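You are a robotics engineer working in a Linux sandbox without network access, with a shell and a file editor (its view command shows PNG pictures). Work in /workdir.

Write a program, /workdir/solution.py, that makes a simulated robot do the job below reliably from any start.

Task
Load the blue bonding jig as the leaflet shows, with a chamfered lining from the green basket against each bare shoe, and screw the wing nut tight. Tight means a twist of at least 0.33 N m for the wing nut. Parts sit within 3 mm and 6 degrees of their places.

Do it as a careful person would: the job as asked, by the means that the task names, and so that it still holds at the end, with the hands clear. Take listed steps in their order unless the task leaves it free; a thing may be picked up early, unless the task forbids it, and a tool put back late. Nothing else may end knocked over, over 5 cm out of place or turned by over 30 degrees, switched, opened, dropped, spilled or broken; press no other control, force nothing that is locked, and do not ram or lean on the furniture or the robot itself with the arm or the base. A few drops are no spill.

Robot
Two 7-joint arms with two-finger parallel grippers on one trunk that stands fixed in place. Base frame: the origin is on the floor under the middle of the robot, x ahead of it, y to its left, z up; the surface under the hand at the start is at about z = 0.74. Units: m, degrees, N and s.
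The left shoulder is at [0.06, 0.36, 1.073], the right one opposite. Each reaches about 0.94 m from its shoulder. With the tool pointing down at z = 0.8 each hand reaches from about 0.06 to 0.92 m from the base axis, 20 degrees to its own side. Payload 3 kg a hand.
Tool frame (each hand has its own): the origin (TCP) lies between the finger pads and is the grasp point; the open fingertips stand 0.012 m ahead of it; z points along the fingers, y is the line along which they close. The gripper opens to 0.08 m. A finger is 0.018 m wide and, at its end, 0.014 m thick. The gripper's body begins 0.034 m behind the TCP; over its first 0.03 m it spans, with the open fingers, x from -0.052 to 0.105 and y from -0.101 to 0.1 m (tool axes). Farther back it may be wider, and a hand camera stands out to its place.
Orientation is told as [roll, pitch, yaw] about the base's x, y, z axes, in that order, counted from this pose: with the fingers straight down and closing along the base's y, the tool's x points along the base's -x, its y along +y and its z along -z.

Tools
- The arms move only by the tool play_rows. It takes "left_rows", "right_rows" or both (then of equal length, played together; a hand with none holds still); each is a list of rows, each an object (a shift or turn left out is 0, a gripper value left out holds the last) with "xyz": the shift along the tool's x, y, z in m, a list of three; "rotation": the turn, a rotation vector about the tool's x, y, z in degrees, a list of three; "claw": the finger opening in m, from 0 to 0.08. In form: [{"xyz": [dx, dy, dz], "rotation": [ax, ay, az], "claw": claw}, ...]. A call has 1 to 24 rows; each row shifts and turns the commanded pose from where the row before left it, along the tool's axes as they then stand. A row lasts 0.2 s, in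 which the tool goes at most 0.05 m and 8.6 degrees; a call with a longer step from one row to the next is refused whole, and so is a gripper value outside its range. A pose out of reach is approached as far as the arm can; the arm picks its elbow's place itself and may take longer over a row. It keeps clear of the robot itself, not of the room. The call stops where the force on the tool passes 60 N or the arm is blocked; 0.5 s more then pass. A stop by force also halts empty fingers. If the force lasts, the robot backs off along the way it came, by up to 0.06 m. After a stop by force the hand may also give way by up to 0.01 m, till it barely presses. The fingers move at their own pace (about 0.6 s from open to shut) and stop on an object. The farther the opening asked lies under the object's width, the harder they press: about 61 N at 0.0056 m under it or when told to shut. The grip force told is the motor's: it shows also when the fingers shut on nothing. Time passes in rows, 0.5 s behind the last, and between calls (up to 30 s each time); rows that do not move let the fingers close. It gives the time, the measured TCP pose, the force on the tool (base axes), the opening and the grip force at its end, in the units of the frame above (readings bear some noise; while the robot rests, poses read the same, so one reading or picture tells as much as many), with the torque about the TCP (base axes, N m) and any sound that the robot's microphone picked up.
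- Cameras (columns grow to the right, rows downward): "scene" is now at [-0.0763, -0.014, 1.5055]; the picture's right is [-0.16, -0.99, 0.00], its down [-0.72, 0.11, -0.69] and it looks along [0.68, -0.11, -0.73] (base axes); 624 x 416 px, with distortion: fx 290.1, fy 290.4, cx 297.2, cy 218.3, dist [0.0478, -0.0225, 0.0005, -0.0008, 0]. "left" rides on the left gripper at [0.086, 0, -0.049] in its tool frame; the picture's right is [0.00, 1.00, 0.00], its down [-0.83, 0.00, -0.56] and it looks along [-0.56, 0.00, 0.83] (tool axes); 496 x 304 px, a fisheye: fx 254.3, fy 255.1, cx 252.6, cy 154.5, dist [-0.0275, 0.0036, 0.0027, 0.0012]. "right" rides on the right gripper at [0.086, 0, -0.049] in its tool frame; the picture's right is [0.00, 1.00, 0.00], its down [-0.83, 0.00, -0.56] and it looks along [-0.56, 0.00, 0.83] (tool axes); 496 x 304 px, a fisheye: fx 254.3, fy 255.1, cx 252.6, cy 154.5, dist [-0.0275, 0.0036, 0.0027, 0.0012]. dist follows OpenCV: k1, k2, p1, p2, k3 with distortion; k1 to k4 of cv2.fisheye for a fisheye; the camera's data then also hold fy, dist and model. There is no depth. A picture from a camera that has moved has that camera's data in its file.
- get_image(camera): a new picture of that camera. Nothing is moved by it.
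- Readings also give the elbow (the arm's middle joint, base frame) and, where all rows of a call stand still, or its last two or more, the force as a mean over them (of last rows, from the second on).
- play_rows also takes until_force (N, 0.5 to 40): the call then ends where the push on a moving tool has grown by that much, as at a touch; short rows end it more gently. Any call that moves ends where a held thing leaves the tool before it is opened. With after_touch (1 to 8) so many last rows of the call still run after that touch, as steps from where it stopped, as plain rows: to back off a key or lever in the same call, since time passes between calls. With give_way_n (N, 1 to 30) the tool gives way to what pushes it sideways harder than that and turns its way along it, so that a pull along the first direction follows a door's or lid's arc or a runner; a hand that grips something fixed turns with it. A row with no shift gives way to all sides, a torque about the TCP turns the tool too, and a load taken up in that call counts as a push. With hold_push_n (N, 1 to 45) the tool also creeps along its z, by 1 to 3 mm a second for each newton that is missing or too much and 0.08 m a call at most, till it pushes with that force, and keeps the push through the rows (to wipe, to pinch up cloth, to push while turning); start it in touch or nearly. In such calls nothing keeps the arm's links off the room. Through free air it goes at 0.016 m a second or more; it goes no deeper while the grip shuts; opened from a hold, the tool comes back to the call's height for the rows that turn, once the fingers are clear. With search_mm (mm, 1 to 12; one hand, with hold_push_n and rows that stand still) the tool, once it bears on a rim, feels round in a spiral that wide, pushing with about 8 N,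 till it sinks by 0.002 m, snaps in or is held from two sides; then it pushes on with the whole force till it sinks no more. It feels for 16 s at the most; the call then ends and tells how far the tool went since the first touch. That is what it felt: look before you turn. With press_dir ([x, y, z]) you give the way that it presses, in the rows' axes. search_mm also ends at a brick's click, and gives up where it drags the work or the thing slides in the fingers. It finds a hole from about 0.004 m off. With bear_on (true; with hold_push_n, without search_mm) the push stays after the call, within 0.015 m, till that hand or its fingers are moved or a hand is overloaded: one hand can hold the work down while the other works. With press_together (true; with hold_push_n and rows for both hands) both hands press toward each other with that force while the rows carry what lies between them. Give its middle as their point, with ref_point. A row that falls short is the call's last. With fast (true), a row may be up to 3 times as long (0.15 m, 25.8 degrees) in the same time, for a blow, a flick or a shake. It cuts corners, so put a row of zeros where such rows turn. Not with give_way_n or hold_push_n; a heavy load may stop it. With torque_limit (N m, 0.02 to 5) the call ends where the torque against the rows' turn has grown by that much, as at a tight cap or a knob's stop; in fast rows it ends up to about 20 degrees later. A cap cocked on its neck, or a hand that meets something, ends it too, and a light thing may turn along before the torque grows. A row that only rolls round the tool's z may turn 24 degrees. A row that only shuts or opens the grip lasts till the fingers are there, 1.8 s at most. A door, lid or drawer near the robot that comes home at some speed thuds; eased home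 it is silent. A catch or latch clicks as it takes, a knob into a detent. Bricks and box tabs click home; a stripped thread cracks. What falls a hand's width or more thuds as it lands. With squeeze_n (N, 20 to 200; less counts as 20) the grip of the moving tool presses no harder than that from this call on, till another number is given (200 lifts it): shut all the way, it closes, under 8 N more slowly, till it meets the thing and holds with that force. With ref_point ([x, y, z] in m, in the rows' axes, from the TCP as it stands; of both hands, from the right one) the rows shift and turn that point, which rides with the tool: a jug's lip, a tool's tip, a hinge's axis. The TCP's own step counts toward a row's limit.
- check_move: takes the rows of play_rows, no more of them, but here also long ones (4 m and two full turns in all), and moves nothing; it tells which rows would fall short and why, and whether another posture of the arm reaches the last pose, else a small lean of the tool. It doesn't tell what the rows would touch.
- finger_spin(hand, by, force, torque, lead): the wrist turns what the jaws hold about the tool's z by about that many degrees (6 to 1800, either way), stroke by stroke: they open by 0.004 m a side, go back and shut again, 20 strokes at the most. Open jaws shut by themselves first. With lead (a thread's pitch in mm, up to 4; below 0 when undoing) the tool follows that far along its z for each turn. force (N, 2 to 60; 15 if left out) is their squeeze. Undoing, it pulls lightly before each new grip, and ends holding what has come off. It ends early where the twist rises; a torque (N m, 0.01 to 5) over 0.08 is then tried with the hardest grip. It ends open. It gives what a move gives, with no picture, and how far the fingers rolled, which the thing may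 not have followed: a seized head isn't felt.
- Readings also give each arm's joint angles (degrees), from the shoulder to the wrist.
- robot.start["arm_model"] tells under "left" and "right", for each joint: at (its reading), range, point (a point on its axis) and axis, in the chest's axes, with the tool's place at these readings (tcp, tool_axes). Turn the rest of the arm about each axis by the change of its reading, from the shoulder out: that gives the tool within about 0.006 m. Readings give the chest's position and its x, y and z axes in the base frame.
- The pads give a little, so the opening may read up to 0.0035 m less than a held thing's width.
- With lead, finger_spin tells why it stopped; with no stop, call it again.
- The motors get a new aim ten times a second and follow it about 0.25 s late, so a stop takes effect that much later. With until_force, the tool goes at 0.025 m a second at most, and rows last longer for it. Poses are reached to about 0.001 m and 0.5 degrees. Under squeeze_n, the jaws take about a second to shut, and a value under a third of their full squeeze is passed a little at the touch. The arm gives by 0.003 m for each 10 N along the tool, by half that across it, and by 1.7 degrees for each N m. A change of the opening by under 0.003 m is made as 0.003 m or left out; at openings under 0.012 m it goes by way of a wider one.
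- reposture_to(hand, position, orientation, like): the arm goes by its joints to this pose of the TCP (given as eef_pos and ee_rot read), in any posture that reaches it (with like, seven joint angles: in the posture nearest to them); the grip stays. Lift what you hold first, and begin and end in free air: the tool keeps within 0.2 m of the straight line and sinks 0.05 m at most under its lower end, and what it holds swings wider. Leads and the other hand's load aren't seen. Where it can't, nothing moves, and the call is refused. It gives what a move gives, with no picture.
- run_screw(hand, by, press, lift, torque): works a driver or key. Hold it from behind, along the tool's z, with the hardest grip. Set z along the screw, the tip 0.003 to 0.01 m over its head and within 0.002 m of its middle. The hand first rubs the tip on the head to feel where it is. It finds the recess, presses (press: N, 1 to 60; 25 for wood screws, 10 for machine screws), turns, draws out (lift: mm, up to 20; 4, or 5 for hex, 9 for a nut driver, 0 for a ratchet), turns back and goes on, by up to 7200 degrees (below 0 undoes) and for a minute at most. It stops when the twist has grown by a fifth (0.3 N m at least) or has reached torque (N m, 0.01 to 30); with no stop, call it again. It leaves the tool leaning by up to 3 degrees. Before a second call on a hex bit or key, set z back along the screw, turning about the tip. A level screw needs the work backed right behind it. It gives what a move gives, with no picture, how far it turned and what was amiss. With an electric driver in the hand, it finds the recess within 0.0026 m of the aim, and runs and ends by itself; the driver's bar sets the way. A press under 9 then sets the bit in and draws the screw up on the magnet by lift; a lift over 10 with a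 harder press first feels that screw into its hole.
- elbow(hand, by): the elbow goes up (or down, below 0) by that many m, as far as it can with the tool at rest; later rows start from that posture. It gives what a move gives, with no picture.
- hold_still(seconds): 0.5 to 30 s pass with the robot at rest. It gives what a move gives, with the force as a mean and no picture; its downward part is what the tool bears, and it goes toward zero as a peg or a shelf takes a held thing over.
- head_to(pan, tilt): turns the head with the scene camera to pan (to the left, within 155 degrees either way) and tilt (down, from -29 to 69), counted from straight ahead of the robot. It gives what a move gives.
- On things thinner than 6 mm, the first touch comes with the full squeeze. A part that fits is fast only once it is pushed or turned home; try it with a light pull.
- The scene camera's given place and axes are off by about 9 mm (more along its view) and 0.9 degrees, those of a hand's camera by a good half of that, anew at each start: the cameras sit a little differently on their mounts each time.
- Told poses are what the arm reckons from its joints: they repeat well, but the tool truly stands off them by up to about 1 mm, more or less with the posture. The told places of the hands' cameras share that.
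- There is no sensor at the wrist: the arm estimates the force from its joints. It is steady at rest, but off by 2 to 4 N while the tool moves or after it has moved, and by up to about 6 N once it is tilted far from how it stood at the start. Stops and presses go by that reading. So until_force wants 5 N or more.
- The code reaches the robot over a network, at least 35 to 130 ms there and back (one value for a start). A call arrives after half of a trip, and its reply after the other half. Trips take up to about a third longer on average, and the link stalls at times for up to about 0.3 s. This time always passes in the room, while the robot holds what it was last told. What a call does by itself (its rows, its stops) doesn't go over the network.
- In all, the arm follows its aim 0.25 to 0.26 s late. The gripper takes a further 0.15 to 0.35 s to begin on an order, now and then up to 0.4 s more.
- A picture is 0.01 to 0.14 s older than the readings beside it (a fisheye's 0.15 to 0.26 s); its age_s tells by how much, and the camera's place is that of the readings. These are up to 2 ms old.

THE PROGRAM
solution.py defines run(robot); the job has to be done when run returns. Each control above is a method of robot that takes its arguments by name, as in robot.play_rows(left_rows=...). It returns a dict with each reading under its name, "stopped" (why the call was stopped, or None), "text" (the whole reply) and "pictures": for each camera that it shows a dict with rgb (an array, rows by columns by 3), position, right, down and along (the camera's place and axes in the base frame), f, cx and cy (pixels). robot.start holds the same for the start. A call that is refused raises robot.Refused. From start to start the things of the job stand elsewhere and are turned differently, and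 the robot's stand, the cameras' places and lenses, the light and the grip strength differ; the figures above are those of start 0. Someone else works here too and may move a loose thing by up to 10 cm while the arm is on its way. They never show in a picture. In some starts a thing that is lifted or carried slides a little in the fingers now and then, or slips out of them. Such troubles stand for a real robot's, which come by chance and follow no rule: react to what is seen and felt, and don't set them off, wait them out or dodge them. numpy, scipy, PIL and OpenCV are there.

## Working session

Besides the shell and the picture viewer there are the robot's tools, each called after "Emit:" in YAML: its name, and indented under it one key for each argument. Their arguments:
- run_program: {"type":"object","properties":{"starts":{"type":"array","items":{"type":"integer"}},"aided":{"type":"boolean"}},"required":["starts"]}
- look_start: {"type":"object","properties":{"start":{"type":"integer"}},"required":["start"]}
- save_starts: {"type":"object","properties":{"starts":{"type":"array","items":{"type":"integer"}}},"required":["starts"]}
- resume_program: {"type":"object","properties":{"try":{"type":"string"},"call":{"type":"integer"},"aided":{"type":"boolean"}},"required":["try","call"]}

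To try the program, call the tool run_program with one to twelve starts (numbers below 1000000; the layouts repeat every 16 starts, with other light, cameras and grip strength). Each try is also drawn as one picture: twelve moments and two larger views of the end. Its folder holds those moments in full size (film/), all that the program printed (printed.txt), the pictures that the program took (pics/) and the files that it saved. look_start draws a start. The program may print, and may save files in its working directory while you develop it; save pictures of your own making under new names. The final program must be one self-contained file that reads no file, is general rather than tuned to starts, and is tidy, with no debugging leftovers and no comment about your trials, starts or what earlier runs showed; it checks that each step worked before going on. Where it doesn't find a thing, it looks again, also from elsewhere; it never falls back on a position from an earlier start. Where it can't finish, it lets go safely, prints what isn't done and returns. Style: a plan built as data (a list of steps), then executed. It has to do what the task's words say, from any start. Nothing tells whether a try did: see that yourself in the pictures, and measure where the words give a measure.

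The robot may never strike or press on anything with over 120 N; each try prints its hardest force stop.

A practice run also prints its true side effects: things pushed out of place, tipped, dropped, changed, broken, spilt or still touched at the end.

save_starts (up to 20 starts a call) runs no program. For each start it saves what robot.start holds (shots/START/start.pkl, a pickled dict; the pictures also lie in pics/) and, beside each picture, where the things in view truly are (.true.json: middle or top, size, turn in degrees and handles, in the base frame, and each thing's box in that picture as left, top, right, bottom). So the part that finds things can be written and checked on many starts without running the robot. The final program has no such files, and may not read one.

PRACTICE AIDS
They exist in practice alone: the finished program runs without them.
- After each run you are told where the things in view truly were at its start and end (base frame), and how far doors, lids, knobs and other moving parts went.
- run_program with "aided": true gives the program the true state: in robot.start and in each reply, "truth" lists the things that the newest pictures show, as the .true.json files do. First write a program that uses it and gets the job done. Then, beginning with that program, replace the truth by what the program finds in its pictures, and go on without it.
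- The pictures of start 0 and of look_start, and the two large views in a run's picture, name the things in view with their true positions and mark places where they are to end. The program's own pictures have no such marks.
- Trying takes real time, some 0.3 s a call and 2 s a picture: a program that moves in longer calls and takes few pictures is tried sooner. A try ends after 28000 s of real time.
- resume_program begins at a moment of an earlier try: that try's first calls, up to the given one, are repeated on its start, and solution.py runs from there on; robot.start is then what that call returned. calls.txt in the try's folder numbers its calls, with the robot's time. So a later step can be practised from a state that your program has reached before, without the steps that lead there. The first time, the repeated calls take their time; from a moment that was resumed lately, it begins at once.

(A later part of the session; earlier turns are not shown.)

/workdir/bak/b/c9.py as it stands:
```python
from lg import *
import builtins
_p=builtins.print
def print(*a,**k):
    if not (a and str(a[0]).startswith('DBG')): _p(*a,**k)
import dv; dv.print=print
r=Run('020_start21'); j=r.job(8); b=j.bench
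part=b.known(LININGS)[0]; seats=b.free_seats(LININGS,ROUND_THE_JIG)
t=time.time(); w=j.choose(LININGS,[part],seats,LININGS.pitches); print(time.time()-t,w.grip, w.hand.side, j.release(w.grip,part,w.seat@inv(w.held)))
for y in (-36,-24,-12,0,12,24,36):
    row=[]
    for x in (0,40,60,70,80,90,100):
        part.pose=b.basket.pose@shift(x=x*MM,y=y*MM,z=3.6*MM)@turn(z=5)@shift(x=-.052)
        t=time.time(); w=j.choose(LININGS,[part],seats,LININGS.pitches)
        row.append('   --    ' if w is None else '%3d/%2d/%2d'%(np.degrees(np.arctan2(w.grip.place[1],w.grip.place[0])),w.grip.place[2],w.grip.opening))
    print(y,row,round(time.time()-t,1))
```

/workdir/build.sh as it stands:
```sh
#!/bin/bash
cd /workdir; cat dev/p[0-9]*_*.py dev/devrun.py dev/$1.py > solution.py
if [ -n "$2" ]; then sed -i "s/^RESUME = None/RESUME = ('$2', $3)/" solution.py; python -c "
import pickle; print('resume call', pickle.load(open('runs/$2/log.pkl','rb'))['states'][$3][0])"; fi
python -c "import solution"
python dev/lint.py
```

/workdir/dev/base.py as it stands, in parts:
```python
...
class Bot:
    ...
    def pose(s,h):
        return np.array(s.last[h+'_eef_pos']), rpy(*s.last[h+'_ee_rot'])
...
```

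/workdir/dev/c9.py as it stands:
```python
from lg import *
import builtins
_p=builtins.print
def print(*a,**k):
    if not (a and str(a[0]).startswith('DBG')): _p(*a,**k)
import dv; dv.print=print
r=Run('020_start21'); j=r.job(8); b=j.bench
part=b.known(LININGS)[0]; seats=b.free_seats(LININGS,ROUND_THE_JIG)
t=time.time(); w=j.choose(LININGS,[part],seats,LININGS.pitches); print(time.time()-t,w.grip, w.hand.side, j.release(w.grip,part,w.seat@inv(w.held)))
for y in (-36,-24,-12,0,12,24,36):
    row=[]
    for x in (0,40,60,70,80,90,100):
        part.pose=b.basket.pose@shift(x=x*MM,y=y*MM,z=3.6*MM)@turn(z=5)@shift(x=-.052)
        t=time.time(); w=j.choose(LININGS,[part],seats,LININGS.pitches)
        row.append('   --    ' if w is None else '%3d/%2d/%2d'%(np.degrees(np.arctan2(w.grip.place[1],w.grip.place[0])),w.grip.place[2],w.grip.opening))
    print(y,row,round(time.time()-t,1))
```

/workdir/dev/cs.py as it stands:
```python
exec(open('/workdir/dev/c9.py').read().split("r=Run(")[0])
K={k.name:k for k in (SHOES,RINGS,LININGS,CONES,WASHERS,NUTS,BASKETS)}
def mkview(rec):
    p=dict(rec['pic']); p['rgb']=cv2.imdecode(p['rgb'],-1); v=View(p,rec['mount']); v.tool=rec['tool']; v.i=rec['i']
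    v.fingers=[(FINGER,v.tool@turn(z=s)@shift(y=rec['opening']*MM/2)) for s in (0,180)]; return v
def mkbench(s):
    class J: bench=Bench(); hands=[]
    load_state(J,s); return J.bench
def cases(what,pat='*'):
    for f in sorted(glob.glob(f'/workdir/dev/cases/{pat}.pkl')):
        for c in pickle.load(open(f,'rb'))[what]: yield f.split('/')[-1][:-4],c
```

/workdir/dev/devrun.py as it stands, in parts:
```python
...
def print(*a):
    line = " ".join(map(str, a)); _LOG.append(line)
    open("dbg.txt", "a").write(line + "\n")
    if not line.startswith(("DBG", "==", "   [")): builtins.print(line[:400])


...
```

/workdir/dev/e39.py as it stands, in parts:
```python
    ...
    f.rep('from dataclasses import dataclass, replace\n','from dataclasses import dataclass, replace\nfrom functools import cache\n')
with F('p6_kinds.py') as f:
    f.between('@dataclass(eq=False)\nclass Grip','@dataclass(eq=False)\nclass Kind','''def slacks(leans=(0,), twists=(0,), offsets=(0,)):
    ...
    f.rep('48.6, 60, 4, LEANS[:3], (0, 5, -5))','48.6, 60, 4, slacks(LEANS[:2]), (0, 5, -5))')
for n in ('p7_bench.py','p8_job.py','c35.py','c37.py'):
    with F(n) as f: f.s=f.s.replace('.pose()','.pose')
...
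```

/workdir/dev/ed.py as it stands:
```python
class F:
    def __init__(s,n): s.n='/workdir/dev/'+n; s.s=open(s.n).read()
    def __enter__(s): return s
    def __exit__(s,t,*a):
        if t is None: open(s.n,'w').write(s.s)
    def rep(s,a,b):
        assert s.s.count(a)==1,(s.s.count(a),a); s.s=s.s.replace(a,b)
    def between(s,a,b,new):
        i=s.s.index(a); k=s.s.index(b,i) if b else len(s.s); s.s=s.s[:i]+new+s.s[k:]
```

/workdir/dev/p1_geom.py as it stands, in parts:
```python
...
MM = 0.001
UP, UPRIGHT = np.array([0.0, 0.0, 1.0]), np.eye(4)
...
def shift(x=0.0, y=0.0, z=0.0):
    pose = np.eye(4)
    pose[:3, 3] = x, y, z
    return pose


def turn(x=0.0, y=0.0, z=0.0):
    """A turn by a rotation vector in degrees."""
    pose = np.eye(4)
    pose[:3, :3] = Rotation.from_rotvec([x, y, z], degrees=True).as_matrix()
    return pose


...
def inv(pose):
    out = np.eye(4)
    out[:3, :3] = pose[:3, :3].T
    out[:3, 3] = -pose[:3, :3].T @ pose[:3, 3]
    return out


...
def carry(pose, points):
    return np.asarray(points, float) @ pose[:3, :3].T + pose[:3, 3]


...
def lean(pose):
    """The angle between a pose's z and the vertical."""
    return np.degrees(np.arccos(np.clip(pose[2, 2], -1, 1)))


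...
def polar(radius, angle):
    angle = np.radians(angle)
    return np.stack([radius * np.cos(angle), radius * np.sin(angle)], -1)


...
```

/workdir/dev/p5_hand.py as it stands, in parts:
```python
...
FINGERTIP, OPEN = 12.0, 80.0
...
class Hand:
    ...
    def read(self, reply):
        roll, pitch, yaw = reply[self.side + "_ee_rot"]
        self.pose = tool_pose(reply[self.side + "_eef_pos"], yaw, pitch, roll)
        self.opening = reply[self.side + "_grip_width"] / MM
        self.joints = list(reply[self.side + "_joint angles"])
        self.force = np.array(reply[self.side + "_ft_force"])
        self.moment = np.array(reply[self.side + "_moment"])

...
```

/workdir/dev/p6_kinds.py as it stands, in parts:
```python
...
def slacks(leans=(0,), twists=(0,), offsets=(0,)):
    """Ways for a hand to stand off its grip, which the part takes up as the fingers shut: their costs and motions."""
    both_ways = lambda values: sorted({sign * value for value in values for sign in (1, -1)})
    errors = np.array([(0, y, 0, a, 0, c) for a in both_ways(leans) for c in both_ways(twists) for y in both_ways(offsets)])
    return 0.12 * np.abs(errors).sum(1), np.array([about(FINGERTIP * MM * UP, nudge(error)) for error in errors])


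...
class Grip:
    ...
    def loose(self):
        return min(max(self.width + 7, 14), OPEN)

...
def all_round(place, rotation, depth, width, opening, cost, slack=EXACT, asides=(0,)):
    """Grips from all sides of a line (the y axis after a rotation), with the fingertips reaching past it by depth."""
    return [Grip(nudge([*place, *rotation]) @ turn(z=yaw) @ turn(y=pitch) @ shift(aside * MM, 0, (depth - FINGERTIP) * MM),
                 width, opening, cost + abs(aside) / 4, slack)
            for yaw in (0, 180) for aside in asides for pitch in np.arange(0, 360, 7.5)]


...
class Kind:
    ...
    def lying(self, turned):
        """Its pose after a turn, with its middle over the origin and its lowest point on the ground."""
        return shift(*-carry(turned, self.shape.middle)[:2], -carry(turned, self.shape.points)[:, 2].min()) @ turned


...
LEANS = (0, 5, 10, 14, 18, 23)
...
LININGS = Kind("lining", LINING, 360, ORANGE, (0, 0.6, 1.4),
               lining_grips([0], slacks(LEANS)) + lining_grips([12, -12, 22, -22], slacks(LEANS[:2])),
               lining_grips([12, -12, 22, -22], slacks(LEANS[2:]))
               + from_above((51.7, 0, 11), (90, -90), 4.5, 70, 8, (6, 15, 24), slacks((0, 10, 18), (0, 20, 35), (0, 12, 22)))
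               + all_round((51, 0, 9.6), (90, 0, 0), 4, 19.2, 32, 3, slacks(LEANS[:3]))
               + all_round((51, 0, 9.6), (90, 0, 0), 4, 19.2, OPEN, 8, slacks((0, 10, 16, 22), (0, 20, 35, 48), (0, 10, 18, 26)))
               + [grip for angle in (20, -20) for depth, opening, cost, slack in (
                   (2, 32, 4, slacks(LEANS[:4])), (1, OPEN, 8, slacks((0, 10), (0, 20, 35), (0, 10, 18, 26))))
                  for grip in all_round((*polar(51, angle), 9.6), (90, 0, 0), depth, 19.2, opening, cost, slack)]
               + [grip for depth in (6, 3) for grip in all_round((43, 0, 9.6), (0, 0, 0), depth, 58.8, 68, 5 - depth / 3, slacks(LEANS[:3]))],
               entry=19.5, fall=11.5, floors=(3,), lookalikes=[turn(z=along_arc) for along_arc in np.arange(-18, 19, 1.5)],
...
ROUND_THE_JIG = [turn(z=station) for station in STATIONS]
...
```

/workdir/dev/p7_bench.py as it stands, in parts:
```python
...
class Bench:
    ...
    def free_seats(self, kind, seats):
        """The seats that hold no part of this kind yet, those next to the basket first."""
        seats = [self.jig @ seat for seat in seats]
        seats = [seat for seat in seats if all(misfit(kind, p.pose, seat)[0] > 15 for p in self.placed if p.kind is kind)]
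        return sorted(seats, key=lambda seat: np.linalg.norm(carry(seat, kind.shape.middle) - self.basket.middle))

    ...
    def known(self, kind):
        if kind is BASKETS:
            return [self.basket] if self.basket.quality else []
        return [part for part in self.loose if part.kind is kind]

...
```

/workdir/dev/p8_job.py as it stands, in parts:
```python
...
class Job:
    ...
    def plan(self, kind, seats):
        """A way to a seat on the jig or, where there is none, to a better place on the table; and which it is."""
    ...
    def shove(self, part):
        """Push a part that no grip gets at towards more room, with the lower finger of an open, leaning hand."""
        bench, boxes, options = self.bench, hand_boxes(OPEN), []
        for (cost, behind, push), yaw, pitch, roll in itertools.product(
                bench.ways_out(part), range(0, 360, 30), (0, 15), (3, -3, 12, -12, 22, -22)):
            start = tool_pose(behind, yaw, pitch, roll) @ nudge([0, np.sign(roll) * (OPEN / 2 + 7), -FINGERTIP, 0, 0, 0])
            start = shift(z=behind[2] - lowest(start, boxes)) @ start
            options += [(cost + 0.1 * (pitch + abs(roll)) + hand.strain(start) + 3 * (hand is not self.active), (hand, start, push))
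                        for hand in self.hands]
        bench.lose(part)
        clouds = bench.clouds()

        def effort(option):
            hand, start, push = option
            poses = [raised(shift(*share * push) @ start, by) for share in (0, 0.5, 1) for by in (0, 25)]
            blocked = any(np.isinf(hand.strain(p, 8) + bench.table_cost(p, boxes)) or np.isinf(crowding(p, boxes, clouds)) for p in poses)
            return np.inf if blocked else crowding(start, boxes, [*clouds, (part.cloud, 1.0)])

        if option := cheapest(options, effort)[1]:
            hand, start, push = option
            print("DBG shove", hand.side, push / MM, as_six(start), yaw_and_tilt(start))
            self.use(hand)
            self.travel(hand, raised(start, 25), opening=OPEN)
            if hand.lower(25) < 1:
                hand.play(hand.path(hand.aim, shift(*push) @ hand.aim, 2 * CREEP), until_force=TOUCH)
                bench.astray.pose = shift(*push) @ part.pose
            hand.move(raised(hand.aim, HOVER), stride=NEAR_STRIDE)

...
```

```bash
cd /workdir; grep -v "^   \[.*\] \[" runs/033_start46/dbg.txt | grep -v "DBG survey\|DBG held\|line up\|Trouble: no hand" | sed 's/^   \[\([0-9]*\)\] picture/p\1/' | tr '\n' '~' | sed 's/\(p[0-9]*\)~/\1 /g' | tr '~' '\n' | cut -c1-150 | sed -n '1,90p'
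```

```text
== step 7 stand the second lining between a shoe and the ring call 317 cpu 1
p319 p321 p323 p325 DBG fallen 1.76 [567. 221. 750.] 91; 1.44 [563. 180. 742.] 81!; 1.15 [563. 176. 752.] 90;
DBG shove right [-30.   0.   0.] [613.01 143.09 785.38 153.16  41.04   7.98] (-149.99999999999997, array([22., -0., -0.]))
p334 p336 p338 p340 DBG fallen 1.80 [524. 175. 749.] 89; 1.80 [524. 175. 749.] 91; 1.64 [521. 175. 749.] 92;
DBG shove right [-15.    25.98   0.  ] [ 628.75  182.48  784.44 -115.23  115.23  -22.4 ] (89.99999999999999, array([-22.,  -0.,   0.]))
p349 p351 p353 p355 DBG fallen 1.86 [563. 228. 749.] 91; 1.85 [563. 228. 749.] 91; 1.84 [563. 228. 749.] 89;
DBG choose 7.6 right [48.54  0.    7.3 ] 68 lean 89 90 22 22
p357 DBG again lining 1.87 [-0.21  1.47  0.48 -0.68  0.65 -0.08]
p359 DBG close 0.81 344 [-0.31 -0.41 -0.14  0.21 -0.55  0.07]
DBG grasp off [ 0.12 -0.48 -0.72  0.01  0.13 -0.07] 0.0
DBG width 57.7
p366 p373 p375 p377 p379 DBG fallen 1.73 [ 475. -180.  747.] 90; 1.73 [ 475. -180.  747.] 90; 1.72 [ 475. -180.  747.] 90;
DBG choose 11.9 right [45.12  0.    7.48] 68 lean 90 15 45 30
p381 DBG again lining 1.59 [-0.45 -0.74  0.58 -0.7   0.89 -0.22]
p383 DBG close 0.77 342 [-0.04 -0.04 -0.38  0.36 -0.14  0.08]
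DBG grasp off [-0.21 -0.53  0.2   0.16  0.19  0.22] 0.0
DBG width 57.7
p389 p396 p398 p400 p402 DBG fallen 1.92 [ 476. -184.  750.] 1; 1.92 [ 476. -184.  750.] 1; 1.92 [ 476. -184.  750.] 1;
DBG choose 1.7 right [51.7  0.  11. ] 22 lean 0 0 0 0
p404 DBG again lining 1.96 [-0.19 -0.53  0.01  0.    0.    0.15]
p406 DBG close 0.96 362 [ 0.18  0.33 -0.02  0.   -0.   -0.11]
DBG grasp off [ 0.11 -0.61  0.37 -0.1   0.2  -0.06] 0.0
DBG width 3.7
p412 DBG lowered 9.64375 10.534023570935025 [ 0.7 -0.2  3. ]
p420 DBG seated lining 0.91 [-1.2   0.68  0.12 -0.01  0.33 -0.48] 1.1923212651328623 0.584294133013953
== step 8 stand the third lining between a shoe and the ring call 420 cpu 106
DBG shove left [ -0. -30.   0.] [ 516.83  269.    763.72 -117.56 -118.38  -12.44] (-89.60495381431114, array([-2.93, 15.01, -0.  ]))
p430 p432 p434 p436 DBG fallen 1.73 [558. 202. 753.] 90; 1.71 [558. 202. 753.] 90; 0.70 [569. 222. 746.] 91!;
DBG choose 17.2 left [48.89 17.7   9.6 ] 80.0 lean 90 90 17 15
p438 DBG again lining 1.87 [ 0.61  1.    0.48 -0.13 -0.45  0.26]
p440 DBG close 0.97 325 [ 0.55 -0.57 -0.39 -0.01 -0.03  0.55]
DBG grasp off [-0.1   1.13 -0.53  0.3  -0.02 -0.05] 0.0
DBG width 11.5
Trouble: the grip missed the lining.
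p448 p450 p452 p454 DBG fallen 1.81 [551. 205. 752.] 90; 1.80 [551. 205. 752.] 90; 0.68 [566. 227. 743.] 90!;
DBG choose 19.3 right [ 48.89 -17.7    9.6 ] 80.0 lean 90 90 16 15
p458 DBG again lining 1.74 [-0.15 -3.22 -0.73  0.64 -0.39  3.47]
p460 DBG close 0.92 308 [ 0.07  0.46  0.08 -0.07 -0.03 -0.59]
DBG grasp off [ 1.18  0.98 -0.69  0.27 -0.01  0.21] 0.0
DBG width 11.1
Trouble: the grip missed the lining.
p471 p473 p475 p477 DBG fallen 1.81 [546. 209. 749.] 90; 1.81 [546. 209. 749.] 90; 0.46 [559. 228. 747.] 91!;
DBG shove right [ 0. 30.  0.] [ 500.09  168.06  769.43  117.56 -118.38   12.44] (89.60495381431112, array([ 2.93, 15.01, -0.  ]))
p486 p488 p490 p492 DBG fallen 1.80 [542. 232. 750.] 90; 1.76 [542. 233. 750.] 90; 1.36 [542. 240. 747.] 91;
DBG choose 17.6 right [48.89 17.7   9.6 ] 80.0 lean 90 90 16 15
p494 DBG again lining 1.93 [ 0.24 -2.03  0.64  0.05  0.2   0.65]
p496 DBG close 0.81 341 [-0.    2.41 -0.82 -0.37  0.01 -1.28]
DBG grasp off [ 0.57 -0.82 -2.28 -0.34  0.15 -0.41] 0.0
DBG width 11.5
Trouble: the grip missed the lining.
p505 p507 p509 p511 DBG fallen 1.80 [542. 233. 749.] 90; 1.76 [542. 233. 749.] 90; 1.35 [542. 239. 746.] 89;
DBG choose 19.0 right [ 48.89 -17.7    9.6 ] 80.0 lean 90 90 17 15
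p513 DBG again lining 1.86 [-1.47  2.05  1.05 -0.    0.74 -1.55]
p515 DBG close 0.96 295 [-0.42 -2.79  0.37  0.04  0.14  1.56]
DBG grasp off [ 0.06  0.65 -1.17  0.1   0.15  0.23] 0.0
DBG width 11.5
Trouble: the grip missed the lining.
p524 p526 p528 p530 DBG fallen 1.77 [540. 231. 750.] 89; 1.76 [540. 231. 751.] 91; 1.42 [540. 241. 745.] 90;
DBG choose 18.9 right [48.92 17.57  9.6 ] 80.0 lean 89 90 8 8
p532 DBG again lining 1.96 [-0.55  0.09  1.33 -0.08  0.49 -0.3 ]
p534 DBG close 0.88 345 [ 0.43  0.54 -0.22 -0.19 -0.21 -0.01]
DBG grasp off [-0.31  0.35 -0.57  0.07  0.05 -0.23] 0.0
DBG width 11.799999999999999
Trouble: the grip missed the lining.
p544 p546 p548 p550 DBG fallen 1.89 [538. 244. 751.] 90; 1.89 [537. 244. 751.] 90; 1.88 [538. 244. 751.] 90;
DBG choose 14.8 left [48.89 17.18  9.6 ] 80.0 lean 90 90 15 15
p554 DBG again lining 1.86 [-0.71 -1.44  1.87 -0.19  0.71  1.2 ]
p556 DBG close 0.78 343 [-0.21  0.7   0.04 -0.05 -0.06 -0.3 ]
DBG grasp off [ 0.08  0.31 -0.11 -0.37 -0.21  0.08] 0.0
DBG width 19.2
   [560] stopped: stopped in row 2 (left hand): the held thing left the tool; the commanded pose is now the measured one
Trouble: the left arm was held up: stopped in row 2 (left hand): the held thing left the tool; the commanded pose is now the measured one.
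p565 p567 p569 p571 DBG fallen 1.98 [534. 254. 750.] 90; 1.98 [534. 254. 750.] 90; 1.98 [534. 254. 750.] 90;
DBG choose 18.7 left [48.89 17.18  9.6 ] 80.0 lean 90 90 15 15
p573 DBG again lining 1.94 [-0.41  0.02 -0.88  0.24 -1.18 -0.35]
p575 DBG close 0.94 342 [-0.57 -0.24  1.27 -0.37  0.85  0.23]
DBG grasp off [ 0.88  0.07 -0.22  0.18  0.05  0.18] 0.0
DBG width 11.799999999999999
Trouble: the grip missed the lining.
p584 p586 p588 p590 DBG fallen 1.96 [550. 250. 750.] 90; 1.96 [550. 250. 750.] 90; 1.58 [556. 252. 746.] 90;
DBG shove left [ -0. -30.   0.] [ 503.96  271.77  764.88 -117.56 -118.38  -12.44] (-89.60495381431114, array([-2.93, 15.01, -0.  ]))
NOT DONE stand the third lining between a shoe and the ring
```

```bash
cd /workdir/dev; export OMP_NUM_THREADS=1 OPENBLAS_NUM_THREADS=1; cat c38.py; cat > e1.py <<'E'
from ed import F
with F('p6_kinds.py') as f:
    f.rep('''               + [grip for angle in (20, -20) for depth, opening, cost, slack in (
                   (2, 32, 4, slacks(LEANS[:4])), (1, OPEN, 8, slacks((0, 10), (0, 20, 35), (0, 10, 18, 26))))
                  for grip in all_round((*polar(51, angle), 9.6), (90, 0, 0), depth, 19.2, opening, cost, slack)]
''','''               + [grip for angle in (20, -20) for grip in all_round((*polar(51, angle), 9.6), (90, 0, 0), 2, 19.2, 32, 4, slacks(LEANS[:4]))]
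''')
with F('p8_job.py') as f:
    f.rep("(3, -3, 12, -12, 22, -22)","(3, -3, 13, -13, 23, -23, 33, -33)")
E
python e1.py; cd ..; ./build.sh t3; grep -h "DBG choose.* 80.0 lean\|DBG choose.* 70 lean\|DBG width\|grip missed" runs/03[12]*/dbg.txt runs/029*/dbg.txt | grep -A2 "\[\(5\|4\)[0-9]\.[0-9 ].* \(80.0\|70\) lean" | cut -c1-120 | head -50
```

```text
# coverage: linings lying anywhere in the basket
exec(open('cs.py').read())
rng=np.random.default_rng(2)
for name in sys.argv[1:]:
  r=Run(name); kind=LININGS
  for ri,rest in enumerate([UPRIGHT]+LININGS.rests):
    res=[]; t=time.time()
    while len(res)<7:
        j=r.job(8); b=j.bench; p=b.known(kind)[0]
        x,y,yaw=rng.choice([-55,0,55])+rng.normal(0,18),rng.normal(0,18),rng.uniform(-90,90)
        p.pose=b.basket.pose@shift(x*MM,y*MM,3*MM)@kind.lying(turn(z=yaw)@rest); p.tumbled=True
        if np.any(np.abs(carry(inv(b.basket.pose),p.cloud))[:,:2].max(0)>(0.116,0.07)): continue
        try: way,direct=j.plan(kind,b.free_seats(kind,ROUND_THE_JIG)); s=f"{way.grip.width}/{way.grip.opening}>{lean(way.seat):.0f}"
        except Trouble: s='FAIL'
        res.append(f"({x:.0f},{y:.0f},{yaw:.0f}) {s}")
    print(name,ri,round(time.time()-t),'s','; '.join(res),flush=True)
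unused {'WING'}
DBG choose 15.7 right [48.89 17.18  9.6 ] 80.0 lean 91 90 15 15
DBG width 10.7
Trouble: the grip missed the lining.
```

```bash
cd /workdir/dev; export OMP_NUM_THREADS=1 OPENBLAS_NUM_THREADS=1; cat > c43.py <<'E'
# coverage with shoves: linings lying anywhere in the basket
exec(open('cs.py').read())
rng=np.random.default_rng(2)
class Stop(Exception): pass
for name in sys.argv[1:]:
  r=Run(name); kind=LININGS
  for ri,rest in enumerate([UPRIGHT]+LININGS.rests):
    res=[]; t=time.time()
    while len(res)<7:
        j=r.job(8); b=j.bench; p=b.known(kind)[0]
        x,y,yaw=rng.choice([-55,55])+rng.normal(0,18),rng.normal(0,22),rng.uniform(-90,90)
        p.pose=b.basket.pose@shift(x*MM,y*MM,3*MM)@kind.lying(turn(z=yaw)@rest); p.tumbled=True
        if np.any(np.abs(carry(inv(b.basket.pose),p.cloud))[:,:2].max(0)>(0.116,0.07)): continue
        def use(h):
            f=sys._getframe(1).f_locals; raise Stop(f['push'])
        j.use=use; s=''
        for n in range(4):
            try: way,direct=j.plan(kind,b.free_seats(kind,ROUND_THE_JIG)); s+=f"{way.grip.width}/{way.grip.opening}>{lean(way.seat):.0f}"; break
            except Trouble: s+='FAIL'; break
            except Stop as e:
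                p.pose=shift(*e.args[0]*0.85)@p.pose; b.loose.append(p); b.astray=None; s+='>%s '%(carry(inv(b.basket.pose),p.middle)[:2]/MM).round()
        res.append(f"({x:.0f},{y:.0f},{yaw:.0f}) {s}")
    print(name,ri,round(time.time()-t),'s','; '.join(res),flush=True)
E
(timeout 560 python c43.py 030_start46 > /tmp/a.txt 2>&1 &); timeout 560 python c43.py 030_start39; sleep 5; cat /tmp/a.txt
```

```text
030_start39 0 27 s (46,-9,-73) 4.5/70>0; (-23,25,-56) 4.5/22>0; (60,-12,11) 4.5/22>0; (-61,-7,30) 4.5/22>0; (53,12,33) 4.5/22>0; (-53,-20,-28) 4.5/22>0; (61,9,-33) 4.5/22>0
030_start39 1 75 s (28,19,69) 58.8/68>90; (-36,16,26) 19.2/32>90; (-58,19,65) >[-56.  -6.] >[-45.  17.] 58.8/68>90; (-63,5,20) >[-37.   8.] 19.2/32>90; (-74,-12,-29) >[-54.   3.] >[-28.   5.] 19.2/32>90; (51,29,-72) >[40.  6.] 58.8/68>90; (74,-31,72) >[ 59. -11.] >[56. 15.] >[46. -8.] >[31. 12.] 
030_start39 2 87 s (-33,2,85) 19.2/80.0>90; (60,-6,-55) 19.2/80.0>90; (67,-4,19) >[64. 21.] 19.2/80.0>90; (-57,14,-72) >[-42.  -6.] 19.2/80.0>90; (82,-0,13) >[67. 21.] 19.2/80.0>90; (64,-2,84) >[61. 24.] >[64. -2.] >[61. 24.] >[64. -2.] ; (-60,-15,51) 19.2/80.0>90
030_start46 0 25 s (46,-9,-73) 4.5/70>0; (-23,25,-56) 4.5/22>0; (60,-12,11) 4.5/22>0; (-61,-7,30) 4.5/22>0; (53,12,33) 4.5/22>0; (-53,-20,-28) 4.5/22>0; (61,9,-33) 4.5/22>0
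030_start46 1 79 s (28,19,69) 58.8/68>90; (-36,16,26) 19.2/32>90; (-58,19,65) >[-46.  -3.] 58.8/68>90; (-63,5,20) >[-63. -20.] >[-75.   2.] >[-54. -11.] >[-31.   1.] ; (-74,-12,-29) >[-52.  -0.] >[-30. -13.] 19.2/32>90; (51,29,-72) >[38.  7.] 58.8/68>90; (74,-31,72) >[61. -9.] >[62. 17.] >[61. -9.] >[62. 17.] 
030_start46 2 71 s (-33,2,85) 19.2/80.0>90; (60,-6,-55) 19.2/80.0>90; (67,-4,19) >[45.  9.] 19.2/32>90; (-57,14,-72) >[-45.  -8.] 19.2/80.0>90; (82,-0,13) >[60. 13.] 19.2/80.0>90; (64,-2,84) >[ 50. -24.] >[38. -1.] 19.2/80.0>90; (-60,-15,51) 19.2/80.0>90
```

```bash
cd /workdir; ./build.sh t3 033_start46 99; cat > tr.sh <<'E'
#!/bin/bash
# compact trace
grep -v "^   \[.*\] \[" runs/$1/dbg.txt | grep "shove\|choose\|Trouble\|width\|fallen\|== step\|DONE\|stopped\|DROP" | cut -c1-${2:-110}
E
chmod +x tr.sh
```

```text
resume call 594
unused {'WING'}
```

```bash
cd /workdir; tail -3 runs/033_start46/calls.txt | cut -c1-150; head -2 runs/033_start46/calls.txt | cut -c1-150
```

```text
596 1465.5 s play_rows
597 1467.0 s play_rows
598 1471.8 s play_rows
1 3.9 s play_rows
2 7.2 s play_rows
```

Emit:
resume_program:
  try: "033_start46"
  call: 594

```text
start 46: the program ran to its end; ended at 2182 s after 330 calls; force stops 0; side effects: none; picture: runs/034_start46/film.png
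truly, at the start (base frame, m): clamp ring middle [0.592, -0.239, 0.749], turned -45.0 degrees; spreader cone middle [0.617, 0.044, 0.755], turned 65.0 degrees; chamfered lining middle [0.444, 0.215, 0.755], turned -5.0 degrees; bare clutch shoe middle [0.424, -0.167, 0.752], turned -89.0 degrees; chamfered lining middle [0.499, 0.226, 0.755], turned 2.0 degrees; bare clutch shoe middle [0.349, -0.213, 0.752], turned -1.0 degrees; chamfered lining middle [0.554, 0.217, 0.755], turned 9.0 degrees; bare clutch shoe middle [0.437, -0.274, 0.752], turned 135.0 degrees; thick washer middle [0.371, -0.075, 0.756], turned 96.0 degrees; wing nut middle [0.64, -0.086, 0.753], turned -50.0 degrees; green basket middle [0.5, 0.221, 0.78], turned 1.0 degrees; blue-taped bundle middle [0.591, -0.421, 0.752], turned -101.0 degrees; red-taped bundle middle [0.471, -0.367, 0.752], turned 77.0 degrees; leaflet middle [0.811, 0.084, 0.874], turned -94.0 degrees; brown mailer left lid wing middle [0.602, -0.548, 0.743], turned to 0.0 degrees (shut 90.0, open 0.0); washer rest middle [0.371, -0.075, 0.748], turned -84.0 degrees
truly, at the end (base frame, m): clamp ring middle [0.489, -0.015, 0.763], turned -25.0 degrees; spreader cone middle [0.49, -0.014, 0.776], turned 34.0 degrees; chamfered lining middle [0.514, 0.025, 0.765], turned 59.0 degrees; bare clutch shoe middle [0.505, -0.043, 0.766], turned -61.0 degrees; chamfered lining middle [0.442, -0.015, 0.765], turned 178.0 degrees; bare clutch shoe middle [0.506, 0.013, 0.766], turned 59.0 degrees; chamfered lining middle [0.511, -0.056, 0.765], turned -62.0 degrees; bare clutch shoe middle [0.458, -0.014, 0.766], turned 178.0 degrees; thick washer middle [0.489, -0.015, 0.791], turned 95.0 degrees; wing nut middle [0.49, -0.015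, 0.804], turned -167.0 degrees; brown mailer front wall middle [0.336, -0.651, 0.743], turned to 0.0 degrees (shut 90.0, open 0.0); brown mailer right front ear middle [0.335, -0.77, 0.743], turned to -0.0 degrees (shut 90.0, open 0.0); brown mailer middle [0.424, -0.653, 0.743], turned -91.0 degrees; brown mailer left front ear middle [0.34, -0.532, 0.743], turned to -0.0 degrees (shut 90.0, open 0.0); brown mailer right outer wall middle [0.421, -0.778, 0.743], turned to 0.0 degrees (shut 90.0, open 0.0); brown mailer left outer wall middle [0.426, -0.528, 0.743], turned to 0.0 degrees (shut 90.0, open 0.0)
truly, parts that move: brown mailer left lid wing turns from 90 (shut) to 0 (open) degrees: 0 at the start, 0 to 0 on the way, 0 at the end; brown mailer left inner wall turns from 90 (shut) to 0 (open) degrees: 0 at the start, 0 to 0 on the way, 0 at the end; brown mailer left wall top turns from 90 (shut) to 0 (open) degrees: 0 at the start, 0 to 0 on the way, 0 at the end; brown mailer left outer wall turns from 90 (shut) to 0 (open) degrees: 0 at the start, 0 to 0 on the way, 0 at the end; brown mailer right front ear turns from 90 (shut) to 0 (open) degrees: -0 at the start, -0 to -0 on the way, -0 at the end; brown mailer right inner wall turns from 90 (shut) to 0 (open) degrees: 0 at the start, 0 to 0 on the way, 0 at the end; brown mailer left back ear turns from 90 (shut) to 0 (open) degrees: 0 at the start, 0 to 0 on the way, 0 at the end; brown mailer left front ear turns from 90 (shut) to 0 (open) degrees: -0 at the start, -0 to -0 on the way, -0 at the end
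Trouble: no hand can bring the lining to its seat.
Trouble: no hand can bring the lining to its seat.
Trouble: no hand can bring the lining to its seat.
Trouble: no hand can bring the lining to its seat.
Trouble: no hand can bring the lining to its seat.
Trouble: no hand can bring the lining to its seat.
Trouble: no hand can bring the lining to its seat.
ALL DONE
```

```bash
cd /workdir; ./tr.sh 034_start46 | head -60; ./build.sh t3 032_start39 99
```

```text
== step 8 stand the third lining between a shoe and the ring call 594 cpu 1
DBG fallen 1.93 [548. 235. 750.] 90; 1.92 [548. 235. 750.] 90; 1.62 [548. 236. 750.] 86;
DBG shove left [ -0. -30.   0.] [ 501.48  258.06  764.59 -117.56 -118.38  -12.44] (-89.60495381431114, array([
Trouble: no hand can bring the lining to its seat.
DBG fallen 1.95 [548. 213. 750.] 89; 1.95 [548. 213. 750.] 91; 1.64 [547. 213. 749.] 90;
DBG shove left [ 0. 30.  0.] [ 501.36  193.3   764.6   117.56 -118.38   12.44] (89.60495381431112, array([ 2.9
Trouble: no hand can bring the lining to its seat.
DBG fallen 2.00 [547. 238. 750.] 89; 1.99 [547. 238. 750.] 91; 1.67 [546. 238. 748.] 93;
DBG shove left [ -0. -30.   0.] [ 500.83  257.59  764.47 -117.56 -118.38  -12.44] (-89.60495381431114, array([
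Trouble: no hand can bring the lining to its seat.
DBG fallen 2.02 [547. 213. 750.] 89; 1.99 [547. 213. 750.] 91; 1.65 [546. 212. 747.] 88!;
DBG shove left [-15.    25.98   0.  ] [ 516.47  189.93  764.93  117.56 -118.38   12.44] (89.60495381431112, ar
Trouble: no hand can bring the lining to its seat.
DBG fallen 1.97 [541. 224. 749.] 89; 1.93 [541. 224. 749.] 89; 1.93 [541. 224. 749.] 91;
DBG shove left [-15.    25.98   0.  ] [ 508.46  204.77  763.8   117.56 -118.38   12.44] (89.60495381431112, ar
Trouble: no hand can bring the lining to its seat.
DBG fallen 2.01 [536. 245. 750.] 91; 2.01 [536. 245. 750.] 89; 1.68 [536. 244. 750.] 89;
DBG shove left [-15.   -25.98   0.  ] [ 507.16  272.18  764.35 -117.56 -118.38  -12.44] (-89.60495381431114, a
Trouble: no hand can bring the lining to its seat.
DBG fallen 2.00 [531. 231. 750.] 89; 2.00 [531. 231. 750.] 89; 1.98 [531. 231. 750.] 91;
DBG choose 9.5 left [45.9   0.    8.82] 68 lean 89 90 17 15
DBG shove left [-15.   -25.98   0.  ] [ 499.64  253.8   766.07 -117.56 -118.38  -12.44] (-89.60495381431114, a
Trouble: no hand can bring the lining to its seat.
DBG fallen 2.01 [527. 228. 750.] 90; 2.00 [527. 228. 750.] 90; 1.64 [526. 229. 745.] 93!;
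DBG choose 9.4 right [48.8   0.    8.05] 68 lean 90 90 15 15
DBG width 57.3
DBG fallen 1.74 [ 475. -179.  747.] 90; 1.73 [ 475. -179.  747.] 90; 1.73 [ 475. -179.  746.] 90;
DBG choose 11.9 right [45.12  0.    7.48] 68 lean 90 15 45 30
DBG width 57.7
DBG fallen 1.92 [ 477. -186.  750.] 0; 1.92 [ 477. -186.  750.] 0; 1.92 [ 477. -186.  750.] 0;
DBG choose 2.6 right [51.7  0.  11. ] 22 lean 0 0 0 0
DBG width 3.7
== step 9 put the spreader cone on the stud call 783 cpu 145
DBG choose 0.6 right [ 0.   0.  18.5] 44 lean 0 0 0 0
DBG width 29.2
== step 10 put the washer on the cone call 803 cpu 147
DBG choose 1.0 right [ 0.  0. -4.] 44 lean 0 0 0 0
DBG width 28.5
== step 11 start the wing nut on its thread call 821 cpu 149
DBG choose 4.3 right [0.   0.   8.84] 58 lean 0 0 8 8
DBG width 48.5
DBG fallen 1.83 [ 490. -182.  752.] 0; 1.53 [ 490. -182.  752.] 1; 1.53 [ 490. -182.  752.] 3;
DBG choose 1.3 right [0. 0. 3.] 36 lean 0 0 0 0
DBG width 19.599999999999998
   [858] stopped: stopped in row 6 (right hand): the force on the tool changed by as much as was asked; the co
== step 12 screw the wing nut tight call 864 cpu 161
   [911] stopped: stopped in row 22 (right hand): the torque grew by the amount asked; the commanded pose is n
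   [915] stopped: stopped in row 3 (right hand): the torque grew by the amount asked; the commanded pose is no
ALL DONE
resume call 834
unused {'WING'}
```

Emit:
resume_program:
  try: "032_start39"
  call: 834

```text
start 39: the program ran to its end; ended at 2407 s after 410 calls; force stops 0; side effects: none; picture: runs/035_start39/film.png
truly, at the start (base frame, m): clamp ring middle [0.817, -0.136, 0.739], turned 133.0 degrees; spreader cone middle [0.751, 0.139, 0.745], turned -49.0 degrees; chamfered lining middle [0.457, 0.086, 0.745], turned 48.0 degrees; bare clutch shoe middle [0.62, -0.201, 0.742], turned 69.0 degrees; chamfered lining middle [0.482, 0.137, 0.745], turned 55.0 degrees; bare clutch shoe middle [0.683, -0.172, 0.742], turned 49.0 degrees; chamfered lining middle [0.522, 0.175, 0.745], turned 62.0 degrees; bare clutch shoe middle [0.69, -0.278, 0.742], turned -175.0 degrees; thick washer middle [0.524, -0.101, 0.746], turned 155.0 degrees; wing nut middle [0.752, 0.002, 0.743], turned 146.0 degrees; washer rest middle [0.524, -0.101, 0.738], turned -25.0 degrees; green basket middle [0.487, 0.135, 0.77], turned 54.0 degrees; red-taped bundle middle [0.893, -0.268, 0.742], turned 125.0 degrees
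truly, at the end (base frame, m): clamp ring middle [0.646, -0.017, 0.753], turned 167.0 degrees; spreader cone middle [0.646, -0.016, 0.766], turned -153.0 degrees; chamfered lining middle [0.692, -0.028, 0.756], turned -15.0 degrees; bare clutch shoe middle [0.677, -0.025, 0.756], turned -14.0 degrees; chamfered lining middle [0.633, 0.028, 0.756], turned 108.0 degrees; bare clutch shoe middle [0.637, 0.014, 0.756], turned 107.0 degrees; chamfered lining middle [0.614, -0.051, 0.756], turned -133.0 degrees; bare clutch shoe middle [0.624, -0.04, 0.756], turned -134.0 degrees; thick washer middle [0.645, -0.017, 0.781], turned -128.0 degrees; wing nut middle [0.761, -0.092, 0.74], turned -179.0 degrees; door lever middle [0.576, 0.78, 1.013], turned to -0.0 degrees (shut 0.0, open 40.0); door middle [0.367, 0.979, 0.991], turned to 0.0 degrees (shut 0.0, open 100.0)
truly, parts that move: door lever turns from 0 (shut) to 40 (open) degrees: -0 at the start, -0 to -0 on the way, -0 at the end; door turns from 0 (shut) to 100 (open) degrees: 0 at the start, 0 to 0 on the way, 0 at the end; brown mailer left inner wall turns from 90 (shut) to 0 (open) degrees: 0 at the start, 0 to 0 on the way, 0 at the end; brown mailer left wall top turns from 90 (shut) to 0 (open) degrees: 0 at the start, 0 to 0 on the way, 0 at the end; brown mailer left front ear turns from 90 (shut) to 0 (open) degrees: -0 at the start, -0 to -0 on the way, -0 at the end; brown mailer left outer wall turns from 90 (shut) to 0 (open) degrees: 0 at the start, 0 to 0 on the way, 0 at the end
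Trouble: no hand can bring the wing nut to its seat.
Trouble: no hand can bring the wing nut to its seat.
Trouble: no hand can bring the wing nut to its seat.
Trouble: no hand can bring the wing nut to its seat.
Trouble: no hand can bring the wing nut to its seat.
Trouble: no hand can bring the wing nut to its seat.
Trouble: no grip brings the wing nut to its seat.
Trouble: no hand can bring the wing nut to its seat.
Trouble: no hand can bring the wing nut to its seat.
Trouble: no hand can bring the wing nut to its seat.
NOT DONE start the wing nut on its thread
```

```bash
cd /workdir; ./tr.sh 035_start39 | head -60; ./build.sh t3 032_start41 99
```

```text
== step 11 start the wing nut on its thread call 834 cpu 1
DBG fallen 1.64 [705. -85. 743.] 93; 1.53 [705. -85. 743.] 91; 1.36 [705. -84. 743.] 91;
DBG shove right [ 25.98 -15.     0.  ] [ 710.74 -114.4   762.96  -46.37  173.06   -4.53] (29.999999999999996, 
Trouble: no hand can bring the wing nut to its seat.
DBG fallen 1.63 [722. -95. 742.] 93; 1.49 [721. -95. 742.] 89; 1.45 [722. -95. 742.] 90;
DBG choose 9.6 right [-0.26  1.98  5.15] 20 lean 93 110 10 21
DBG width 10.6
DBG fallen 1.56 [ 751. -132.  742.] 90; 1.55 [ 751. -132.  743.] 89; 1.41 [ 750. -132.  743.] 91;
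DBG choose 11.8 right [-0.52  1.93  5.15] 20 lean 90 110 3 25
DBG width 10.6
DBG fallen 1.64 [ 750. -133.  738.] 126; 1.63 [ 751. -133.  738.] 125; 1.54 [ 750. -133.  738.] 126;
DBG shove right [ 0. 30.  0.] [ 773.59 -192.82  752.31  -46.37  173.06   -4.53] (29.999999999999996, array([-3
Trouble: no hand can bring the wing nut to its seat.
DBG fallen 1.66 [ 747. -107.  739.] 125; 1.63 [ 747. -107.  739.] 124; 0.79 [ 746. -113.  742.] 89;
DBG shove right [-25.98 -15.     0.  ] [ 738.12 -112.25  754.04  153.62  -88.69   -2.32] (119.99999999999999, 
Trouble: no hand can bring the wing nut to its seat.
DBG fallen 1.61 [ 727. -116.  740.] 125; 1.59 [ 727. -116.  740.] 124; 1.49 [ 727. -116.  740.] 125;
DBG shove right [25.98 15.    0.  ] [ 733.88 -158.48  754.49  -89.23  154.55   -4.05] (59.999999999999986, arr
Trouble: no hand can bring the wing nut to its seat.
DBG fallen 1.66 [ 744. -109.  741.] 125; 1.62 [ 744. -109.  741.] 124; 1.57 [ 744. -109.  741.] 124;
DBG choose 18.8 right [-0.   -4.12  9.5 ] 60 lean 125 46 28 51
DBG choose 9.1 right [-0.   -3.03 15.75] 60 lean 128 125 8 5
DBG choose 9.1 right [-0.   -2.78 16.13] 60 lean 129 125 2 2
DBG width 48.599999999999994
DBG fallen 1.65 [ 752. -137.  741.] 125; 1.64 [ 752. -137.  741.] 125; 1.63 [ 752. -137.  741.] 125;
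DBG choose 20.1 right [-0.   -4.12  9.5 ] 60 lean 125 46 27 51
DBG choose 9.6 right [-0.   -2.78 16.13] 60 lean 124 125 3 2
DBG width 48.9
DBG fallen 1.75 [ 752. -136.  739.] 126; 1.74 [ 752. -136.  739.] 126; 1.54 [ 751. -136.  739.] 127;
DBG shove right [-15.    25.98   0.  ] [ 719.84 -161.2   753.72  125.76 -125.76   -3.29] (89.99999999999999, a
Trouble: no hand can bring the wing nut to its seat.
DBG fallen 1.78 [ 741. -112.  739.] 126; 1.77 [ 741. -112.  739.] 126; 1.75 [ 741. -112.  739.] 126;
DBG shove right [15.   25.98  0.  ] [ 764.5  -164.38  753.96  -89.23  154.55   -4.05] (59.999999999999986, arr
Trouble: no hand can bring the wing nut to its seat.
DBG fallen 1.76 [752. -93. 740.] 126; 1.74 [752. -93. 740.] 126; 1.72 [753. -93. 740.] 125;
DBG choose 9.8 right [-0.   -2.78 16.13] 60 lean 126 125 2 3
DBG width 48.9
DBG fallen 1.66 [ 752. -136.  741.] 126; 1.65 [ 752. -136.  741.] 126; 1.44 [ 752. -137.  741.] 124;
DBG choose 9.6 right [-0.   -3.03 15.75] 60 lean 126 125 6 5
DBG width 48.4
DBG fallen 1.75 [ 751. -137.  740.] 127; 1.62 [ 751. -137.  740.] 125; 1.55 [ 751. -137.  740.] 126;
DBG choose 10.5 right [-0.   -2.78 16.13] 60 lean 127 125 1 2
DBG choose 11.7 right [ 0.    0.27 20.1 ] 60 lean 126 125 2 2
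DBG width 48.699999999999996
DBG fallen 1.73 [ 752. -138.  740.] 126; 1.72 [ 752. -138.  740.] 126; 1.45 [ 751. -138.  740.] 127;
DBG choose 14.8 right [-0.   -2.78 16.13] 60 lean 126 125 2 2
DBG width 48.9
Trouble: no grip brings the wing nut to its seat.
DBG fallen 1.72 [ 752. -138.  740.] 125; 1.66 [ 752. -138.  740.] 125; 1.63 [ 752. -138.  741.] 124;
DBG choose 10.0 right [-0.   -3.03 15.75] 60 lean 125 110 5 10
DBG width 48.599999999999994
DBG fallen 1.77 [ 751. -136.  740.] 127; 1.76 [ 751. -136.  740.] 127; 1.49 [ 751. -136.  741.] 126;
DBG choose 9.5 right [-0.   -3.03 15.75] 60 lean 127 110 7 10
DBG width 48.9
DBG fallen 1.75 [ 751. -135.  740.] 125; 1.74 [ 751. -134.  740.] 125; 1.72 [ 751. -135.  740.] 125;
DBG shove right [ 0. 30.  0.] [ 705.14 -163.65  754.16  125.76 -125.76   -3.29] (89.99999999999999, array([ 3.
Trouble: no hand can bring the wing nut to its seat.
DBG fallen 1.78 [ 750. -110.  740.] 126; 1.77 [ 750. -110.  740.] 127; 1.46 [ 750. -110.  740.] 127;
DBG choose 11.5 right [-0.   -5.53 11.42] 60 lean 126 110 6 10
DBG width 48.4
resume call 559
unused {'WING'}
```

Emit:
resume_program:
  try: "032_start41"
  call: 559

```text
start 41: the program ran to its end; ended at 1345 s after 190 calls; force stops 0; side effects: none; picture: runs/036_start41/film.png
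truly, at the start (base frame, m): clamp ring middle [0.625, -0.583, 0.745], turned 74.0 degrees; spreader cone middle [0.666, -0.336, 0.751], turned -5.0 degrees; chamfered lining middle [0.487, -0.189, 0.751], turned 0.0 degrees; bare clutch shoe middle [0.377, -0.491, 0.748], turned 173.0 degrees; chamfered lining middle [0.541, -0.173, 0.751], turned 7.0 degrees; bare clutch shoe middle [0.474, -0.528, 0.748], turned -84.0 degrees; chamfered lining middle [0.596, -0.177, 0.751], turned 14.0 degrees; bare clutch shoe middle [0.447, -0.622, 0.748], turned -43.0 degrees; thick washer middle [0.41, -0.39, 0.752], turned 112.0 degrees; wing nut middle [0.663, -0.467, 0.749], turned -176.0 degrees; washer rest middle [0.41, -0.39, 0.744], turned -68.0 degrees; green basket middle [0.543, -0.178, 0.776], turned 6.0 degrees; red-taped bundle middle [0.549, -0.737, 0.748], turned -97.0 degrees
truly, at the end (base frame, m): clamp ring middle [0.529, -0.389, 0.759], turned 95.0 degrees; spreader cone middle [0.53, -0.389, 0.772], turned -56.0 degrees; chamfered lining middle [0.556, -0.427, 0.762], turned -57.0 degrees; bare clutch shoe middle [0.497, -0.392, 0.762], turned -175.0 degrees; chamfered lining middle [0.55, -0.345, 0.762], turned 66.0 degrees; bare clutch shoe middle [0.548, -0.415, 0.762], turned -56.0 degrees; chamfered lining middle [0.482, -0.392, 0.762], turned -176.0 degrees; bare clutch shoe middle [0.544, -0.359, 0.762], turned 65.0 degrees; thick washer middle [0.419, -0.407, 0.744], turned 70.0 degrees; wing nut middle [0.663, -0.467, 0.749], turned -176.0 degrees; red-taped bundle middle [0.549, -0.737, 0.748], turned -97.0 degrees; washer rest middle [0.395, -0.408, 0.744], turned -73.0 degrees; brown mailer left inner wall middle [0.515, -0.844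, 0.739], turned to 0.0 degrees (shut 90.0, open 0.0); brown mailer left front ear middle [0.435, -0.919, 0.739], turned to -0.0 degrees (shut 90.0, open 0.0)
truly, parts that move: brown mailer left inner wall turns from 90 (shut) to 0 (open) degrees: 0 at the start, 0 to 0 on the way, 0 at the end; brown mailer left front ear turns from 90 (shut) to 0 (open) degrees: -0 at the start, -0 to -0 on the way, -0 at the end; brown mailer left wall top turns from 90 (shut) to 0 (open) degrees: 0 at the start, 0 to 0 on the way, 0 at the end; brown mailer left outer wall turns from 90 (shut) to 0 (open) degrees: 0 at the start, 0 to 0 on the way, 0 at the end; brown mailer left back ear turns from 90 (shut) to 0 (open) degrees: 0 at the start, 0 to 0 on the way, 0 at the end; brown mailer left lid wing turns from 90 (shut) to 0 (open) degrees: 0 at the start, 0 to 0 on the way, 0 at the end
Trouble: the fingers met something at the washer.
Trouble: the fingers met something at the washer.
Trouble: the fingers met something at the washer.
Trouble: the grip missed the washer.
Trouble: the fingers met something at the washer.
Trouble: the fingers met something at the washer.
Trouble: the fingers met something at the washer.
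Trouble: the fingers met something at the washer.
Trouble: the fingers met something at the washer.
Trouble: the fingers met something at the washer.
NOT DONE put the washer on the cone
```

```bash
cd /workdir; ./tr.sh 036_start41 | head -60
```

```text
== step 10 put the washer on the cone call 559 cpu 1
DBG fallen 1.49 [ 411. -404.  741.] 5; 1.11 [ 498. -369.  769.] 19; 0.92 [ 495. -365.  772.] 1;
DBG choose 5.2 right [0.  0.  2.1] 44 lean 5 0 5 0
DBG choose 9.7 right [0.   0.   2.94] 36 lean 11 0 2 8
   [575] stopped: stopped in row 6 (right hand): the force on the tool changed by as much as was asked; the co
Trouble: the fingers met something at the washer.
DBG fallen 1.65 [ 412. -404.  743.] 16; 1.42 [ 411. -405.  742.] 4; 0.67 [ 398. -445.  749.] 8!;
DBG choose 11.6 right [0.   0.   2.94] 36 lean 16 0 7 8
   [590] stopped: stopped in row 6 (right hand): the force on the tool changed by as much as was asked; the co
Trouble: the fingers met something at the washer.
DBG fallen 1.50 [ 412. -404.  742.] 5; 0.00 [ 476. -457.  745.] 0!; 0.00 [ 466. -332.  743.] 0!;
DBG choose 10.3 right [0.  0.  2.1] 44 lean 5 0 5 0
DBG choose 10.8 right [0.   0.   2.94] 44 lean 12 0 9 8
DBG choose 13.6 right [0.  0.  2.1] 36 lean 15 0 10 0
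   [614] stopped: stopped in row 4 (right hand): the force on the tool changed by as much as was asked; the co
Trouble: the fingers met something at the washer.
DBG fallen 1.64 [ 412. -404.  743.] 16; 1.41 [ 411. -404.  742.] 4; 0.30 [ 467. -456.  759.] 2;
DBG choose 13.6 right [0.   0.   2.94] 36 lean 16 0 7 8
DBG width 21.1
Trouble: the grip missed the washer.
DBG fallen 1.56 [ 418. -407.  743.] 15; 1.43 [ 417. -407.  743.] 6; 0.90 [ 488. -389.  770.] 18;
DBG choose 13.7 right [0.   0.   3.75] 36 lean 15 0 9 16
   [649] stopped: stopped in row 6 (right hand): the force on the tool changed by as much as was asked; the co
Trouble: the fingers met something at the washer.
DBG fallen 1.62 [ 418. -407.  743.] 16; 1.33 [ 417. -407.  743.] 3; 0.84 [ 484. -390.  771.] 1;
DBG choose 13.3 right [0.   0.   2.94] 36 lean 16 0 5 8
   [666] stopped: stopped in row 5 (right hand): the force on the tool changed by as much as was asked; the co
Trouble: the fingers met something at the washer.
DBG fallen 1.56 [ 418. -406.  742.] 12; 1.44 [ 417. -407.  742.] 2; 0.69 [ 482. -391.  772.] 4;
DBG choose 12.5 right [0.   0.   2.94] 36 lean 12 0 7 8
DBG choose 15.0 right [0.   0.   4.54] 36 lean 14 0 21 24
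   [683] stopped: stopped in row 6 (right hand): the force on the tool changed by as much as was asked; the co
Trouble: the fingers met something at the washer.
DBG fallen 1.50 [ 418. -407.  742.] 5; 0.29 [ 467. -456.  759.] 3; 0.00 [ 496. -390.  764.] 0;
DBG choose 14.8 right [0.   0.   3.75] 44 lean 5 0 15 16
DBG choose 10.7 right [0.  0.  2.1] 36 lean 11 0 3 0
DBG choose 11.7 right [0.  0.  2.8] 36 lean 13 0 4 0
DBG choose 13.5 right [0.  0.  3.5] 36 lean 14 0 5 0
   [704] stopped: stopped in row 5 (right hand): the force on the tool changed by as much as was asked; the co
Trouble: the fingers met something at the washer.
DBG fallen 1.47 [ 418. -407.  742.] 4; 0.64 [ 397. -454.  743.] 19; 0.64 [ 396. -451.  744.] 0;
DBG choose 15.5 right [0.   0.   3.75] 44 lean 4 0 14 16
DBG choose 13.9 right [0.   0.   2.94] 36 lean 8 0 10 8
DBG choose 17.2 right [0.  0.  4.2] 36 lean 14 0 5 0
   [726] stopped: stopped in row 4 (right hand): the force on the tool changed by as much as was asked; the co
Trouble: the fingers met something at the washer.
DBG fallen 1.62 [ 418. -407.  744.] 15; 1.39 [ 417. -407.  743.] 4; 0.30 [ 467. -457.  760.] 1;
DBG choose 15.8 right [0.   0.   3.64] 36 lean 15 0 6 8
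DBG choose 15.4 right [0.  0.  2.8] 36 lean 14 0 5 0
   [745] stopped: stopped in row 4 (right hand): the force on the tool changed by as much as was asked; the co
Trouble: the fingers met something at the washer.
NOT DONE put the washer on the cone
```

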